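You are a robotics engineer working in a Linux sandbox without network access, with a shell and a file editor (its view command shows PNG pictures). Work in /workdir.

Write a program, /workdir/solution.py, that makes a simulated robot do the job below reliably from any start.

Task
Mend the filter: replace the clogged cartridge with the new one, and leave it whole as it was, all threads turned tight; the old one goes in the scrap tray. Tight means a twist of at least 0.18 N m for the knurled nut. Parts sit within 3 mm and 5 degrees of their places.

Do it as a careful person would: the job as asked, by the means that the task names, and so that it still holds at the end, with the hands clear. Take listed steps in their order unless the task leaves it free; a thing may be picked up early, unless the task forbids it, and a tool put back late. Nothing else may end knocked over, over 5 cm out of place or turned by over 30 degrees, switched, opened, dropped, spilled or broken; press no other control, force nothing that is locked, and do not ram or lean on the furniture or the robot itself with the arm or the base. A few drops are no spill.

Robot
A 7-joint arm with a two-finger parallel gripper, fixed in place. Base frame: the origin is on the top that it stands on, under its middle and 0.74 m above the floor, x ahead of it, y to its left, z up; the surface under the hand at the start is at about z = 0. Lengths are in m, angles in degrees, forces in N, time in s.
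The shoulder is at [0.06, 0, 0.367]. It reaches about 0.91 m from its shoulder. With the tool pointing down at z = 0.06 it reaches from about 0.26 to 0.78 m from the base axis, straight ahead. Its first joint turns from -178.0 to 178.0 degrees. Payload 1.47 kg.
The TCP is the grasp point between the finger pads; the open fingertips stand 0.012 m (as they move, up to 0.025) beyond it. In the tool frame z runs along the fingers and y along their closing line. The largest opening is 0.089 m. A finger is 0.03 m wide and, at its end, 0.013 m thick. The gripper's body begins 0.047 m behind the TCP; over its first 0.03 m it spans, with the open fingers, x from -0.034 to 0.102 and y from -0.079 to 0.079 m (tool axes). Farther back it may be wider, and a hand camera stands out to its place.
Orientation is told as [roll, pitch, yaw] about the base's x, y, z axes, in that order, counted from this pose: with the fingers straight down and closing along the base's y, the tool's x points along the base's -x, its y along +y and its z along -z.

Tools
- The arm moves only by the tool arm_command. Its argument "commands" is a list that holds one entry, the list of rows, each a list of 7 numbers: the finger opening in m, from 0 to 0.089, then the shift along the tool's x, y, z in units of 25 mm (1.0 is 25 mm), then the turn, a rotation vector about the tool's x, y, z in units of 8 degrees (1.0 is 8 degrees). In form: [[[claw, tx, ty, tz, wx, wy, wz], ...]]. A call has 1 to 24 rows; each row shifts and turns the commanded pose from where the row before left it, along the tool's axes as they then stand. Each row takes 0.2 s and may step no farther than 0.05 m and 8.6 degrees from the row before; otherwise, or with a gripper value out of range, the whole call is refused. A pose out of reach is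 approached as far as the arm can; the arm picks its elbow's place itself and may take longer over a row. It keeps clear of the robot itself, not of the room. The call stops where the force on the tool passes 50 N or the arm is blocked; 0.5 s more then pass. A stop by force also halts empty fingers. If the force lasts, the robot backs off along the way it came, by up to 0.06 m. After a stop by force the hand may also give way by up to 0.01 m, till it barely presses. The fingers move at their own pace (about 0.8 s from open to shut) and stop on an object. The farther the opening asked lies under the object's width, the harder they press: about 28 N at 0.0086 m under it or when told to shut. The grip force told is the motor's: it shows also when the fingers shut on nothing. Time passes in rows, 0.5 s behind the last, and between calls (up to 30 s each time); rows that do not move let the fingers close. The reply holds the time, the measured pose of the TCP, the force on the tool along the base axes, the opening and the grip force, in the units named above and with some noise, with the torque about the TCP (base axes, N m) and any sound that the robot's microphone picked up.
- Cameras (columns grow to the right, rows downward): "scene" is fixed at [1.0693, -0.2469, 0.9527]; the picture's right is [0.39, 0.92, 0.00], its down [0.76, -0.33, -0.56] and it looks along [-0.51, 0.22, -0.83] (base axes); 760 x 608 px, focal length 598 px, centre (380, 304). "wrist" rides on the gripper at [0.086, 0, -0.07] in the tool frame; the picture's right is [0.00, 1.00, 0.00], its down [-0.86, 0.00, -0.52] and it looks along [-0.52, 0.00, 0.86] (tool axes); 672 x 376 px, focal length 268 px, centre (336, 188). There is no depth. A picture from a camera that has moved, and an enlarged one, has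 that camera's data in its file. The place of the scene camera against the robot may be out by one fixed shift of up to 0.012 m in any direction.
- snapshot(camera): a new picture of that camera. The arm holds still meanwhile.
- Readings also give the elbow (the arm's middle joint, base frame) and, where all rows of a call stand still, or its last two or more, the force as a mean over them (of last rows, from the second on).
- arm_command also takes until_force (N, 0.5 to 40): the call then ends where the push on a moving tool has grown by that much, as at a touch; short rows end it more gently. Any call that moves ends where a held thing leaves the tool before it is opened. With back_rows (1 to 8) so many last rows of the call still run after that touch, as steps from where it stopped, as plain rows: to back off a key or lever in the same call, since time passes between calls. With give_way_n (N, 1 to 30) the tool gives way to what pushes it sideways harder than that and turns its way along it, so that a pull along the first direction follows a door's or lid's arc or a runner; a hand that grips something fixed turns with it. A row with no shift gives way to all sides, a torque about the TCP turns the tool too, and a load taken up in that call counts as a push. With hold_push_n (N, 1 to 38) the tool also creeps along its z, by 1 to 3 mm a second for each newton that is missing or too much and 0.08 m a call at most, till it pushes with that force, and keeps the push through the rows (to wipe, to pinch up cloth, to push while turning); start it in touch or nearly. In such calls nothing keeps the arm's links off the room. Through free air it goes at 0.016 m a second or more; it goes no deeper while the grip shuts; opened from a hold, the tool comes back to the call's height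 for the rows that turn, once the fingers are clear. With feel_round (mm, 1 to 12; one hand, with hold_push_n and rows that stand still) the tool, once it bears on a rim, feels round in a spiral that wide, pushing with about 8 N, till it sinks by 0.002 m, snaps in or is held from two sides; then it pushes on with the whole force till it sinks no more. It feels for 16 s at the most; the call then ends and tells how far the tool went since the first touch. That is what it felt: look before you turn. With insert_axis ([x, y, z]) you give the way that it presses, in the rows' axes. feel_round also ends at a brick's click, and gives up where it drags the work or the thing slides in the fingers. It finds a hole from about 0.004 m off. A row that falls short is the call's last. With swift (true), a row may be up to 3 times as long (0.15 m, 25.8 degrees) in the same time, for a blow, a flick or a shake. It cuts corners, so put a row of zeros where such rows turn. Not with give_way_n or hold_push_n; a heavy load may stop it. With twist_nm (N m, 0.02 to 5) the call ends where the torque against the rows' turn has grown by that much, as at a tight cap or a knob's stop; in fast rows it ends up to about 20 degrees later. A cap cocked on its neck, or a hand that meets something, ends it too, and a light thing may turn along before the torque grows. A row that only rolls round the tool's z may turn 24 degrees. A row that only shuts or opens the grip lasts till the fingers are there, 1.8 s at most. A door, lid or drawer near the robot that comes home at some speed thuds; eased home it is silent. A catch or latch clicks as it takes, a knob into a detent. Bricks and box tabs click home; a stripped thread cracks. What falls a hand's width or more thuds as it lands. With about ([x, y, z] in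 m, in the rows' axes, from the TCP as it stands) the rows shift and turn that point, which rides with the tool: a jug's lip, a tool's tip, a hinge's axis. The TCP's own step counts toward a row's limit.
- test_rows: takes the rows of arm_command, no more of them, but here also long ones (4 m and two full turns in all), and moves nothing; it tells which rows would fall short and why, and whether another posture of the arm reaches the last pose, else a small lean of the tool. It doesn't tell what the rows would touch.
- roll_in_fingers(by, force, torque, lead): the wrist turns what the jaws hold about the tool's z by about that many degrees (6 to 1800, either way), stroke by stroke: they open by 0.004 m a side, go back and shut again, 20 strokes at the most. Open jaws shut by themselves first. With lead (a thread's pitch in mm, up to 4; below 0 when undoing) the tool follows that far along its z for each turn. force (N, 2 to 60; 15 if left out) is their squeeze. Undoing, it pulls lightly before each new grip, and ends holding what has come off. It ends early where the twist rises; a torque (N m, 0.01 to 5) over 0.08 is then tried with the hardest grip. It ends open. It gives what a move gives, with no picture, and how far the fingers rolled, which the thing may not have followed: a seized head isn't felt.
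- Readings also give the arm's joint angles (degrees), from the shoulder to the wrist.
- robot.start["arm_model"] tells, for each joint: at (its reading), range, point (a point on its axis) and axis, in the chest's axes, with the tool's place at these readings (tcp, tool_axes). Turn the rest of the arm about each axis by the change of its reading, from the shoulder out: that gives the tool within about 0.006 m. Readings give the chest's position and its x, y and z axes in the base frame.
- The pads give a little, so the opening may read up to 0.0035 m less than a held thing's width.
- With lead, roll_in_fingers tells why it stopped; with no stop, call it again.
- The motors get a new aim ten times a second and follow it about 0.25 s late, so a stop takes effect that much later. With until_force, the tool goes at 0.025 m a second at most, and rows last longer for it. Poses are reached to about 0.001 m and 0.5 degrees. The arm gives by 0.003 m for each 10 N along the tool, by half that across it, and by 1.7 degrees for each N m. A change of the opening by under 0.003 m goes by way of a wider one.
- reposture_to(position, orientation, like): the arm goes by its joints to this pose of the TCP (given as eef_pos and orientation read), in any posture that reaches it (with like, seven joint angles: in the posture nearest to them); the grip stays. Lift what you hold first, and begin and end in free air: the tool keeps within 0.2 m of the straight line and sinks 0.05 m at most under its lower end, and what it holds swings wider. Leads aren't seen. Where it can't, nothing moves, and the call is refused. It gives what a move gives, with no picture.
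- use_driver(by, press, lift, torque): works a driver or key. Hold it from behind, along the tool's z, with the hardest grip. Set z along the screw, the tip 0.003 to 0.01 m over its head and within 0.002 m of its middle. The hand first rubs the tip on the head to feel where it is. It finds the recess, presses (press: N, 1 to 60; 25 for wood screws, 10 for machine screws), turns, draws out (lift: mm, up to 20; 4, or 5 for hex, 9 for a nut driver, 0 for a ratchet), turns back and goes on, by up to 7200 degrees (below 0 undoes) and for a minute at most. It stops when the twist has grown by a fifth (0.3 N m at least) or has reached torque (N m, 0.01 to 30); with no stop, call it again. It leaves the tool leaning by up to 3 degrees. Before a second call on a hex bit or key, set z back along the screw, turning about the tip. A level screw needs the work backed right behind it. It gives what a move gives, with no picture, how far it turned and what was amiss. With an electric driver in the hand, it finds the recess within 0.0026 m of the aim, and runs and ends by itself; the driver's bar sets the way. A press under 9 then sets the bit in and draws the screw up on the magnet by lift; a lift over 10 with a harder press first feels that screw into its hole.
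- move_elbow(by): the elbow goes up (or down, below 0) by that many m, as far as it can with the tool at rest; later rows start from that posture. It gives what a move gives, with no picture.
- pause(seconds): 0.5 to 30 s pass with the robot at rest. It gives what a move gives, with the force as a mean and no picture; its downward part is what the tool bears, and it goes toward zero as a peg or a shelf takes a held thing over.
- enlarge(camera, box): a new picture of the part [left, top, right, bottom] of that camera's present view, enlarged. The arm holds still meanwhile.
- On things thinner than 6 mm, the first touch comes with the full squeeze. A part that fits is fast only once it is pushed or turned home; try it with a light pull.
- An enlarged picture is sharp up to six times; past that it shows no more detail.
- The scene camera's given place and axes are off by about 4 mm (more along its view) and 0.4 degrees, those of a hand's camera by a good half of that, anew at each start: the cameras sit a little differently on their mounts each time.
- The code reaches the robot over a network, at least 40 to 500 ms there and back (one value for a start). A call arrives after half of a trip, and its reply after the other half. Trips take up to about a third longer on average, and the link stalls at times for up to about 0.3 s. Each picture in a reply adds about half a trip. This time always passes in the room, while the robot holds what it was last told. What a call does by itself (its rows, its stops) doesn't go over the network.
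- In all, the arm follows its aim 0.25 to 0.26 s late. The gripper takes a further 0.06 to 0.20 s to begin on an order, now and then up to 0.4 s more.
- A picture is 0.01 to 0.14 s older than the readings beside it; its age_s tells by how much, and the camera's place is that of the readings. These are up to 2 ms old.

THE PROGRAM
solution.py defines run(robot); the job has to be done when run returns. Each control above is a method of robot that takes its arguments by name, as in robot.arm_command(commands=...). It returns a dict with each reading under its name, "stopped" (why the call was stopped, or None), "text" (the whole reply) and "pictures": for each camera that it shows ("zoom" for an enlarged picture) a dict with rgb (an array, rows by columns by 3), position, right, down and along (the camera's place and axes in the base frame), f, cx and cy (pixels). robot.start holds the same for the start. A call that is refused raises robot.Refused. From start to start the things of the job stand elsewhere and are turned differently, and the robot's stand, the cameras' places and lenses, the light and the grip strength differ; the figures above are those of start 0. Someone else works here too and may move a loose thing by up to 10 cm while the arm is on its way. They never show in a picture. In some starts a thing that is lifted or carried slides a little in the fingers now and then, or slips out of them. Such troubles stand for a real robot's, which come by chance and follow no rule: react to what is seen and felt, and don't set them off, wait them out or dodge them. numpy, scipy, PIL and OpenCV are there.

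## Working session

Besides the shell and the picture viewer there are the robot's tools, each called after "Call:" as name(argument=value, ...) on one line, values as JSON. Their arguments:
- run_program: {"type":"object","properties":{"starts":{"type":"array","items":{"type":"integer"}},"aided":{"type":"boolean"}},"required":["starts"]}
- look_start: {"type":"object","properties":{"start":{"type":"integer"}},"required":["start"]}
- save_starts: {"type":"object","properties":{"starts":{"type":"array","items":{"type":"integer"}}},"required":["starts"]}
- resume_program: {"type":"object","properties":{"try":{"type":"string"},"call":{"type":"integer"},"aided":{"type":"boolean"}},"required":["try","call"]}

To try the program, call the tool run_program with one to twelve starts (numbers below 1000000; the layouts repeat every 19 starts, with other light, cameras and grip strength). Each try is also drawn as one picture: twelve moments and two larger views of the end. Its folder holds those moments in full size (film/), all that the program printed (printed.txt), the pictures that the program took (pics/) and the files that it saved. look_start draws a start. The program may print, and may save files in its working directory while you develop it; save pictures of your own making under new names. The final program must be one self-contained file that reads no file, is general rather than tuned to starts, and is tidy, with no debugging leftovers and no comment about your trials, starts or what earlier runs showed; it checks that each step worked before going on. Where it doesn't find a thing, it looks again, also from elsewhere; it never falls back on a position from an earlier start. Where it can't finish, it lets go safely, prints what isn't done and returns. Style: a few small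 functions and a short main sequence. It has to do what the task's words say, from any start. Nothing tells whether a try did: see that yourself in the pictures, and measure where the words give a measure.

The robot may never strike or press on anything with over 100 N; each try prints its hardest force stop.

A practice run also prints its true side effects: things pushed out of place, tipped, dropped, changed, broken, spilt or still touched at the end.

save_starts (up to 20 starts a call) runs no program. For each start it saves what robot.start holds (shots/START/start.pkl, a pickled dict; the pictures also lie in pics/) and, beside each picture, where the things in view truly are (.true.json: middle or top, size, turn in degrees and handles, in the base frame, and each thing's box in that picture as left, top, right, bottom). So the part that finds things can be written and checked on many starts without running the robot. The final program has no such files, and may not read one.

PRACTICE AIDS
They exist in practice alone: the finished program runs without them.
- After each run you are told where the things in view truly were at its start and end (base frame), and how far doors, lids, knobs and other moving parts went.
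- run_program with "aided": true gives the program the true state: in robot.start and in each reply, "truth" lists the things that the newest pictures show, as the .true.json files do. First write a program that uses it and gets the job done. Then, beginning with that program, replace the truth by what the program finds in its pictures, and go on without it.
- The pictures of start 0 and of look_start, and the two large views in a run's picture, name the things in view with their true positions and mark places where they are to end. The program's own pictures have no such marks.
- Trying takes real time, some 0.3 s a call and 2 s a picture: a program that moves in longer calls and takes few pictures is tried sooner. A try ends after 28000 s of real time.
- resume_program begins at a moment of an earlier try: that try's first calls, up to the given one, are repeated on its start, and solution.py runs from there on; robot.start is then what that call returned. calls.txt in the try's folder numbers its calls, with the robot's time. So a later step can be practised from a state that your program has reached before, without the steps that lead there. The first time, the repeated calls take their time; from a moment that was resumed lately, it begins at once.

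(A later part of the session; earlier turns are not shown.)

View /workdir/start0/pics/000_scene.png

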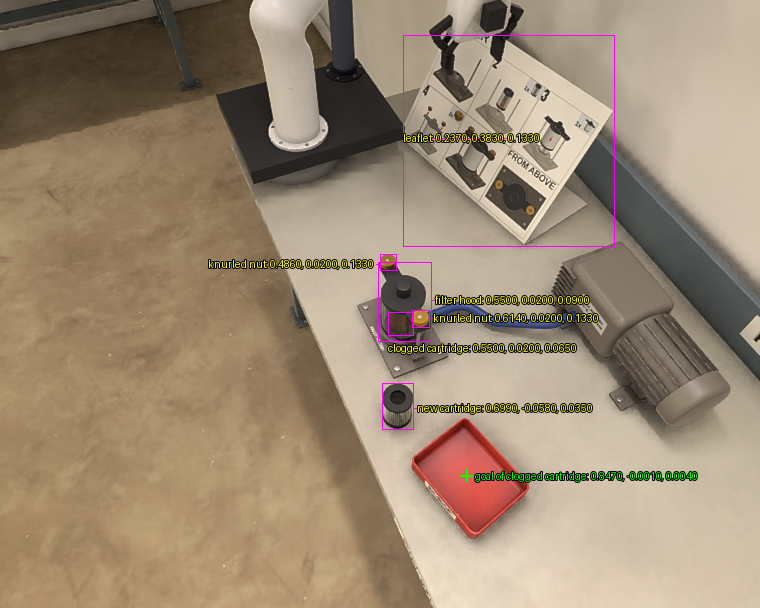

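```bash
cd /workdir && ls runs | tail -40 | tr '\n' ' '; echo; cat runs/020_start0/log.txt 2>/dev/null | head -150 || true; ls runs/020*
```

```text
015_start2 015_start4 015_start9 016_start0 017_start0 017_start4 017_start9 018_start28 018_start4 018_start9 019_start2 019_start3 019_start4 019_start9 020_start0 020_start1 020_start10 020_start11 020_start12 020_start13 020_start14 020_start15 020_start5 020_start6 020_start7 020_start8 021_start1 021_start12 021_start14 021_start15 021_start3 021_start5 021_start8 021_start9 022_start20 022_start22 022_start24 022_start27 022_start31 022_start33 
   0.0   search nut [0.612 0.021] 0 0.1548
   0.0   search nut [0.489 0.018] 0 0.148
   0.0   search nut [0.402 0.285] 0 0.086
   0.0   search nut [0.483 0.306] 0 0.0857
   0.0   search nut [0.195 0.306] 0 0.0682
  12.7   search nut [0.486 0.021] 0 0.19
  12.7   search nut [0.612 0.021] 0 0.1853
  16.4   fit001 nut [0.547 -1.229 -0] share 1
  16.4   fit002 nut [-0.0217 -0.9663 -0] share 0.875
  20.6   fit003 nut [0.4378 -1.502 -0] share 1
  20.6   fit004 nut [-0.2834 -1.65 -0] share 0.9444
  25.7   fit005 nut [0.9527 -1.77 -0] share 1
  25.7   fit006 nut [0.398 -1.407 -0] share 0.9167
  29.9   fit007 nut [1.287 -1.335 -0] share 0.9861
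  29.9   fit008 nut [0.7746 -1.335 -0] share 0.8194
  29.9 calib [0.5496 0.0197 0.125] -180 mount [-0.4496 0.1443 -0.8549] [0.1058 0.0171 0.0144] rms 0.086 8
  52.0   fit009 nut [-0.0368 -0.0766 -0.1199] share 1
  52.0 height nut [-0.0368 -0.0766 -0.1199] 1
 133.5 undo -980  [-0.1591 -0.264 15.3] [('fil', 0.09, 0.0, 0), ('knu', 0.136, -99.0, 0)]
 146.4   fit010 nut [0.0092 -0.043 2.3] share 0.9861
 146.4 height nut [0.0092 -0.043 2.3] 0.9861
 224.3 undo -980  [0.1409 0.436 17.2] [('fil', 0.09, 0.0, 0), ('knu', 0.138, 161.0, 0)]
 237.1   fit011 nut [0.013 -0.034 5.221] share 0.9861
 237.1 height nut [0.013 -0.034 5.221] 0.9861
 312.5 undo -641  [0.3409 -0.264 20] [('fil', 0.09, 0.0, 0), ('knu', 0.139, 63.0, 0)]
 320.7   fit012 nut [0.0416 -0.0396 5.301] share 0.9722
 320.7 height nut [0.0416 -0.0396 5.301] 0.9722
 342.2 undo -260 it has come off its thread and is still held [0.4409 0.536 22.9] [('fil', 0.09, 0.0, 0), ('knu', 0.144, -38.0, 1)]
 345.3 spot nut [0.696 0.12] turn 10 room 0.0396 bare 0.0731
 353.9 landing nut 1
 367.7 set down nut -0.0005
 373.0 put nut tcp [0.6954 0.1189 0.2022] true [('knu', [0.486, 0.02, 0.133], 0.0, 0), ('knu', [0.697, 0.119, 0.008], 156.0, 0)]
 395.5   fit014 nut [-0.0776 -0.0635 -0.5168] share 0.9861
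 395.5 height nut [-0.0776 -0.0635 -0.5168] 0.9861
 477.4 undo -990  [0.1408 0.4317 15.8] [('fil', 0.09, 0.0, 0), ('knu', 0.136, -88.0, 0)]
 490.8   fit015 nut [-0.0561 -0.0297 2.768] share 1
 490.8 height nut [-0.0561 -0.0297 2.768] 1
 571.9 undo -990  [0.0408 0.1317 16.9] [('fil', 0.09, 0.0, 0), ('knu', 0.139, -174.0, 0)]
 584.9   fit016 nut [-0.0198 -0.0167 5.151] share 1
 584.9 height nut [-0.0198 -0.0167 5.151] 1
 606.5 undo -270 it has come off its thread and is still held [0.6408 -0.1683 22.7] [('fil', 0.09, 0.0, 0), ('knu', 0.144, 97.0, 0)]
 609.6 spot nut [0.489 0.21] turn 0 room 0.042 bare 0.0726
 619.5 SOUND ['heard: thud']
 619.5 stop: stopped in row 5: the held thing left the tool; the commanded pose is now the measured one [0.4885, 0.2107, 0.1996] [-0.9, 0.0, 0.7]
 619.5 !! SLIPPED nut [0.4885 0.2107 0.1996]
 619.5 Traceback (most recent call last):
  File "solution.py", line 912, in run
    nuts = [(stud, take_off_nut(arm, housing, stud)) for stud in studs_of(housing)]
                   ~~~~~~~~~~~~^^^^^^^^^^^^^^^^^^^^
  File "solution.py", line 811, in take_off_nut
    return park(arm, housing, bench)
  File "solution.py", line 729, in park
    return set_down(arm, housing, bench, lambda bench: free_spot(bench, housing, part),
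                    lambda view: view.surfaces()[0])
  File "solution.py", line 711, in set_down
    arm.travel(grasp)
    ~~~~~~~~~~^^^^^^^
  File "solution.py", line 441, in travel
    self.glide(Pose(at_height(goal.p, max(goal.p[2], self.safe_height())), goal.R))
    ~~~~~~~~~~^^^^^^^^^^^^^^^^^^^^^^^^^^^^^^^^^^^^^^^^^^^^^^^^^^^^^^^^^^^^^^^^^^^^^
  File "solution.py", line 420, in glide
    if self.move(goal, stride, **options):
       ~~~~~~~~~^^^^^^^^^^^^^^^^^^^^^^^^^
  File "solution.py", line 412, in move
    if any(self.send(steps[i:i + 24], **options) for i in range(0, len(steps), 24)):
       ~~~^^^^^^^^^^^^^^^^^^^^^^^^^^^^^^^^^^^^^^^^^^^^^^^^^^^^^^^^^^^^^^^^^^^^^^^^^
  File "solution.py", line 412, in <genexpr>
    if any(self.send(steps[i:i + 24], **options) for i in range(0, len(steps), 24)):
           ~~~~~~~~~^^^^^^^^^^^^^^^^^^^^^^^^^^^^
  File "solution.py", line 392, in send
    raise Slipped(f'the {part.name} slipped out of the fingers')
<run_path>.Slipped: the nut slipped out of the fingers

 634.0 STATE new cartridge [0.699, -0.058, 0.035] -28 0
 634.0 STATE filter hood [0.55, 0.02, 0.09] 0 0
 634.0 STATE knurled nut [0.488, 0.201, 0.008] -71 0
 634.0 STATE knurled nut [0.697, 0.119, 0.008] 156 0
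 634.0 STATE clogged cartridge [0.55, 0.02, 0.065] 0 0
runs/020_start0:
calls.txt
film
film.png
fit001_nut.jpg
fit002_nut.jpg
fit003_nut.jpg
fit004_nut.jpg
fit005_nut.jpg
fit006_nut.jpg
fit007_nut.jpg
fit008_nut.jpg
fit009_nut.jpg
fit010_nut.jpg
fit011_nut.jpg
fit012_nut.jpg
fit013_map.jpg
fit014_nut.jpg
fit015_nut.jpg
fit016_nut.jpg
fit017_map.jpg
log.txt
pics
printed.txt
solution.py

runs/020_start1:
calls.txt
film
film.png
fit001_nut.jpg
fit002_nut.jpg
fit003_nut.jpg
fit004_nut.jpg
fit005_nut.jpg
fit006_nut.jpg
fit007_nut.jpg
fit008_nut.jpg
fit009_nut.jpg
fit010_nut.jpg
fit011_nut.jpg
fit012_map.jpg
fit013_nut.jpg
fit014_nut.jpg
fit015_nut.jpg
fit016_map.jpg
fit017_map.jpg
fit018_cartridge.jpg
fit019_cartridge.jpg
fit020_cartridge.jpg
fit021_cartridge.jpg
fit022_hood.jpg
fit023_hood.jpg
fit024_hood.jpg
fit025_hood.jpg
fit026_hood.jpg
fit027_nut.jpg
fit028_nut.jpg
fit029_nut.jpg
fit030_nut.jpg
fit031_nut.jpg
fit032_nut.jpg
fit033_nut.jpg
fit034_nut.jpg
fit035_nut.jpg
fit036_nut.jpg
fit037_nut.jpg
fit038_nut.jpg
fit039_nut.jpg
fit040_nut.jpg
fit041_nut.jpg
fit042_nut.jpg
fit043_nut.jpg
fit044_nut.jpg
fit045_nut.jpg
fit046_nut.jpg
fit047_nut.jpg
fit048_nut.jpg
fit049_nut.jpg
fit050_nut.jpg
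log.txt
pics
printed.txt
solution.py

runs/020_start10:
calls.txt
film
film.png
fit001_nut.jpg
fit002_nut.jpg
fit003_nut.jpg
fit004_nut.jpg
fit005_nut.jpg
fit006_nut.jpg
fit007_nut.jpg
fit008_nut.jpg
fit009_nut.jpg
fit010_nut.jpg
fit011_nut.jpg
fit012_map.jpg
log.txt
pics
printed.txt
solution.py

runs/020_start11:
calls.txt
film
film.png
fit001_nut.jpg
fit002_nut.jpg
fit003_nut.jpg
fit004_nut.jpg
fit005_nut.jpg
fit006_nut.jpg
fit007_nut.jpg
fit008_nut.jpg
fit009_nut.jpg
fit010_nut.jpg
fit011_nut.jpg
fit012_map.jpg
fit013_nut.jpg
fit014_nut.jpg
fit015_nut.jpg
fit016_map.jpg
fit017_map.jpg
fit018_cartridge.jpg
fit019_cartridge.jpg
fit020_cartridge.jpg
fit021_cartridge.jpg
log.txt
pics
printed.txt
solution.py

runs/020_start12:
calls.txt
film
film.png
fit001_nut.jpg
fit002_nut.jpg
fit003_nut.jpg
fit004_nut.jpg
fit005_nut.jpg
fit006_nut.jpg
fit007_nut.jpg
fit008_nut.jpg
fit009_nut.jpg
fit010_nut.jpg
fit011_nut.jpg
fit012_map.jpg
fit013_nut.jpg
fit014_nut.jpg
fit015_nut.jpg
fit016_map.jpg
fit017_map.jpg
fit018_cartridge.jpg
fit019_cartridge.jpg
fit020_cartridge.jpg
fit021_cartridge.jpg
fit022_hood.jpg
fit023_hood.jpg
fit024_hood.jpg
fit025_hood.jpg
fit026_nut.jpg
fit027_nut.jpg
fit028_nut.jpg
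fit029_nut.jpg
fit030_nut.jpg
fit031_nut.jpg
fit032_nut.jpg
fit033_nut.jpg
fit034_nut.jpg
fit035_nut.jpg
fit036_nut.jpg
fit037_nut.jpg
fit038_nut.jpg
fit039_nut.jpg
fit040_nut.jpg
fit041_nut.jpg
fit042_nut.jpg
fit043_nut.jpg
fit044_nut.jpg
fit045_nut.jpg
fit046_nut.jpg
fit047_nut.jpg
fit048_nut.jpg
fit049_nut.jpg
fit050_nut.jpg
fit051_nut.jpg
log.txt
pics
printed.txt
solution.py

runs/020_start13:
calls.txt
film
film.png
fit001_nut.jpg
fit002_nut.jpg
fit003_nut.jpg
fit004_nut.jpg
fit005_nut.jpg
fit006_nut.jpg
fit007_nut.jpg
fit008_nut.jpg
fit009_nut.jpg
fit010_nut.jpg
fit011_nut.jpg
fit012_map.jpg
fit013_nut.jpg
fit014_nut.jpg
fit015_nut.jpg
fit016_nut.jpg
fit017_nut.jpg
fit018_nut.jpg
fit019_nut.jpg
fit020_nut.jpg
fit021_map.jpg
fit022_map.jpg
fit023_cartridge.jpg
fit024_cartridge.jpg
fit025_cartridge.jpg
fit026_cartridge.jpg
fit027_hood.jpg
fit028_hood.jpg
fit029_hood.jpg
fit030_hood.jpg
fit031_nut.jpg
fit032_nut.jpg
fit033_nut.jpg
fit034_nut.jpg
fit035_nut.jpg
fit036_nut.jpg
fit037_nut.jpg
fit038_nut.jpg
fit039_nut.jpg
fit040_nut.jpg
fit041_nut.jpg
fit042_nut.jpg
fit043_nut.jpg
fit044_nut.jpg
fit045_nut.jpg
fit046_nut.jpg
fit047_nut.jpg
fit048_nut.jpg
fit049_nut.jpg
fit050_nut.jpg
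fit051_nut.jpg
log.txt
pics
printed.txt
solution.py

runs/020_start14:
calls.txt
film
film.png
fit001_nut.jpg
fit002_nut.jpg
fit003_nut.jpg
fit004_nut.jpg
fit005_nut.jpg
fit006_nut.jpg
fit007_nut.jpg
fit008_nut.jpg
fit009_nut.jpg
fit010_nut.jpg
fit011_nut.jpg
fit012_map.jpg
fit013_nut.jpg
fit014_nut.jpg
fit015_nut.jpg
fit016_map.jpg
fit017_map.jpg
fit018_cartridge.jpg
fit019_cartridge.jpg
fit020_cartridge.jpg
fit021_cartridge.jpg
fit022_hood.jpg
fit023_hood.jpg
fit024_hood.jpg
fit025_hood.jpg
fit026_nut.jpg
fit027_nut.jpg
fit028_nut.jpg
fit029_nut.jpg
fit030_nut.jpg
fit031_nut.jpg
fit032_nut.jpg
fit033_nut.jpg
fit034_nut.jpg
fit035_nut.jpg
fit036_nut.jpg
fit037_nut.jpg
fit038_nut.jpg
fit039_nut.jpg
fit040_nut.jpg
fit041_nut.jpg
fit042_nut.jpg
fit043_nut.jpg
fit044_nut.jpg
fit045_nut.jpg
fit046_nut.jpg
fit047_nut.jpg
fit048_nut.jpg
fit049_nut.jpg
fit050_nut.jpg
fit051_nut.jpg
log.txt
pics
printed.txt
solution.py

runs/020_start15:
calls.txt
film
film.png
fit001_nut.jpg
fit002_nut.jpg
fit003_nut.jpg
fit004_nut.jpg
fit005_nut.jpg
fit006_nut.jpg
fit007_nut.jpg
fit008_nut.jpg
fit009_nut.jpg
fit010_nut.jpg
fit011_nut.jpg
fit012_map.jpg
fit013_nut.jpg
fit014_nut.jpg
fit015_nut.jpg
fit016_map.jpg
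fit017_map.jpg
fit018_cartridge.jpg
fit019_cartridge.jpg
fit020_cartridge.jpg
fit021_cartridge.jpg
fit022_hood.jpg
fit023_hood.jpg
fit024_hood.jpg
fit025_hood.jpg
fit026_nut.jpg
fit027_nut.jpg
fit028_nut.jpg
fit029_nut.jpg
fit030_nut.jpg
fit031_nut.jpg
fit032_nut.jpg
fit033_nut.jpg
fit034_nut.jpg
fit035_nut.jpg
fit036_nut.jpg
fit037_nut.jpg
fit038_nut.jpg
fit039_nut.jpg
fit040_nut.jpg
fit041_nut.jpg
fit042_nut.jpg
fit043_nut.jpg
fit044_nut.jpg
fit045_nut.jpg
fit046_nut.jpg
fit047_nut.jpg
fit048_nut.jpg
fit049_nut.jpg
fit050_nut.jpg
fit051_nut.jpg
log.txt
pics
printed.txt
solution.py

runs/020_start5:
calls.txt
film
film.png
fit001_nut.jpg
fit002_nut.jpg
fit003_nut.jpg
fit004_nut.jpg
fit005_nut.jpg
fit006_nut.jpg
fit007_nut.jpg
fit008_nut.jpg
fit009_nut.jpg
fit010_nut.jpg
fit011_nut.jpg
fit012_nut.jpg
fit013_nut.jpg
fit014_nut.jpg
fit015_nut.jpg
fit016_nut.jpg
fit017_nut.jpg
fit018_nut.jpg
fit019_nut.jpg
fit020_nut.jpg
fit021_nut.jpg
fit022_nut.jpg
fit023_nut.jpg
fit024_nut.jpg
fit025_nut.jpg
fit026_nut.jpg
fit027_nut.jpg
fit028_map.jpg
fit029_nut.jpg
fit030_nut.jpg
fit031_nut.jpg
fit032_map.jpg
fit033_map.jpg
fit034_cartridge.jpg
fit035_cartridge.jpg
fit036_cartridge.jpg
fit037_cartridge.jpg
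fit038_hood.jpg
fit039_hood.jpg
fit040_hood.jpg
fit041_hood.jpg
fit042_nut.jpg
fit043_nut.jpg
fit044_nut.jpg
fit045_nut.jpg
fit046_nut.jpg
fit047_nut.jpg
fit048_nut.jpg
fit049_nut.jpg
fit050_nut.jpg
fit051_nut.jpg
fit052_nut.jpg
fit053_nut.jpg
fit054_nut.jpg
fit055_nut.jpg
fit056_nut.jpg
fit057_nut.jpg
fit058_nut.jpg
fit059_nut.jpg
fit060_nut.jpg
fit061_nut.jpg
fit062_nut.jpg
fit063_nut.jpg
fit064_nut.jpg
fit065_nut.jpg
fit066_nut.jpg
fit067_nut.jpg
fit068_nut.jpg
fit069_nut.jpg
fit070_nut.jpg
fit071_nut.jpg
fit072_nut.jpg
fit073_nut.jpg
log.txt
pics
printed.txt
solution.py

runs/020_start6:
calls.txt
film
film.png
fit001_nut.jpg
fit002_nut.jpg
fit003_nut.jpg
fit004_nut.jpg
fit005_nut.jpg
fit006_nut.jpg
fit007_nut.jpg
fit008_nut.jpg
fit009_nut.jpg
fit010_nut.jpg
fit011_nut.jpg
fit012_map.jpg
fit013_nut.jpg
fit014_nut.jpg
fit015_nut.jpg
fit016_nut.jpg
fit017_nut.jpg
fit018_nut.jpg
fit019_nut.jpg
fit020_nut.jpg
fit021_map.jpg
fit022_map.jpg
fit023_cartridge.jpg
fit024_cartridge.jpg
fit025_cartridge.jpg
fit026_cartridge.jpg
log.txt
pics
printed.txt
solution.py

runs/020_start7:
calls.txt
film
film.png
fit001_nut.jpg
fit002_nut.jpg
fit003_nut.jpg
fit004_nut.jpg
fit005_nut.jpg
fit006_nut.jpg
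fit007_nut.jpg
fit008_nut.jpg
fit009_nut.jpg
fit010_nut.jpg
fit011_nut.jpg
fit012_map.jpg
fit013_nut.jpg
fit014_nut.jpg
fit015_nut.jpg
fit016_map.jpg
log.txt
pics
printed.txt
solution.py

runs/020_start8:
calls.txt
film
film.png
fit001_nut.jpg
fit002_nut.jpg
fit003_nut.jpg
fit004_nut.jpg
fit005_nut.jpg
fit006_nut.jpg
fit007_nut.jpg
fit008_nut.jpg
fit009_nut.jpg
fit010_nut.jpg
fit011_nut.jpg
fit012_nut.jpg
fit013_map.jpg
fit014_nut.jpg
fit015_nut.jpg
fit016_nut.jpg
fit017_map.jpg
fit018_map.jpg
fit019_cartridge.jpg
fit020_cartridge.jpg
fit021_cartridge.jpg
fit022_cartridge.jpg
fit023_hood.jpg
fit024_hood.jpg
fit025_hood.jpg
fit026_hood.jpg
fit027_nut.jpg
fit028_nut.jpg
fit029_nut.jpg
fit030_nut.jpg
fit031_nut.jpg
fit032_nut.jpg
fit033_nut.jpg
fit034_nut.jpg
fit035_nut.jpg
fit036_nut.jpg
fit037_nut.jpg
fit038_nut.jpg
fit039_nut.jpg
fit040_nut.jpg
fit041_nut.jpg
fit042_nut.jpg
fit043_nut.jpg
fit044_nut.jpg
fit045_nut.jpg
fit046_nut.jpg
fit047_nut.jpg
fit048_nut.jpg
fit049_nut.jpg
fit050_nut.jpg
log.txt
pics
printed.txt
solution.py
```

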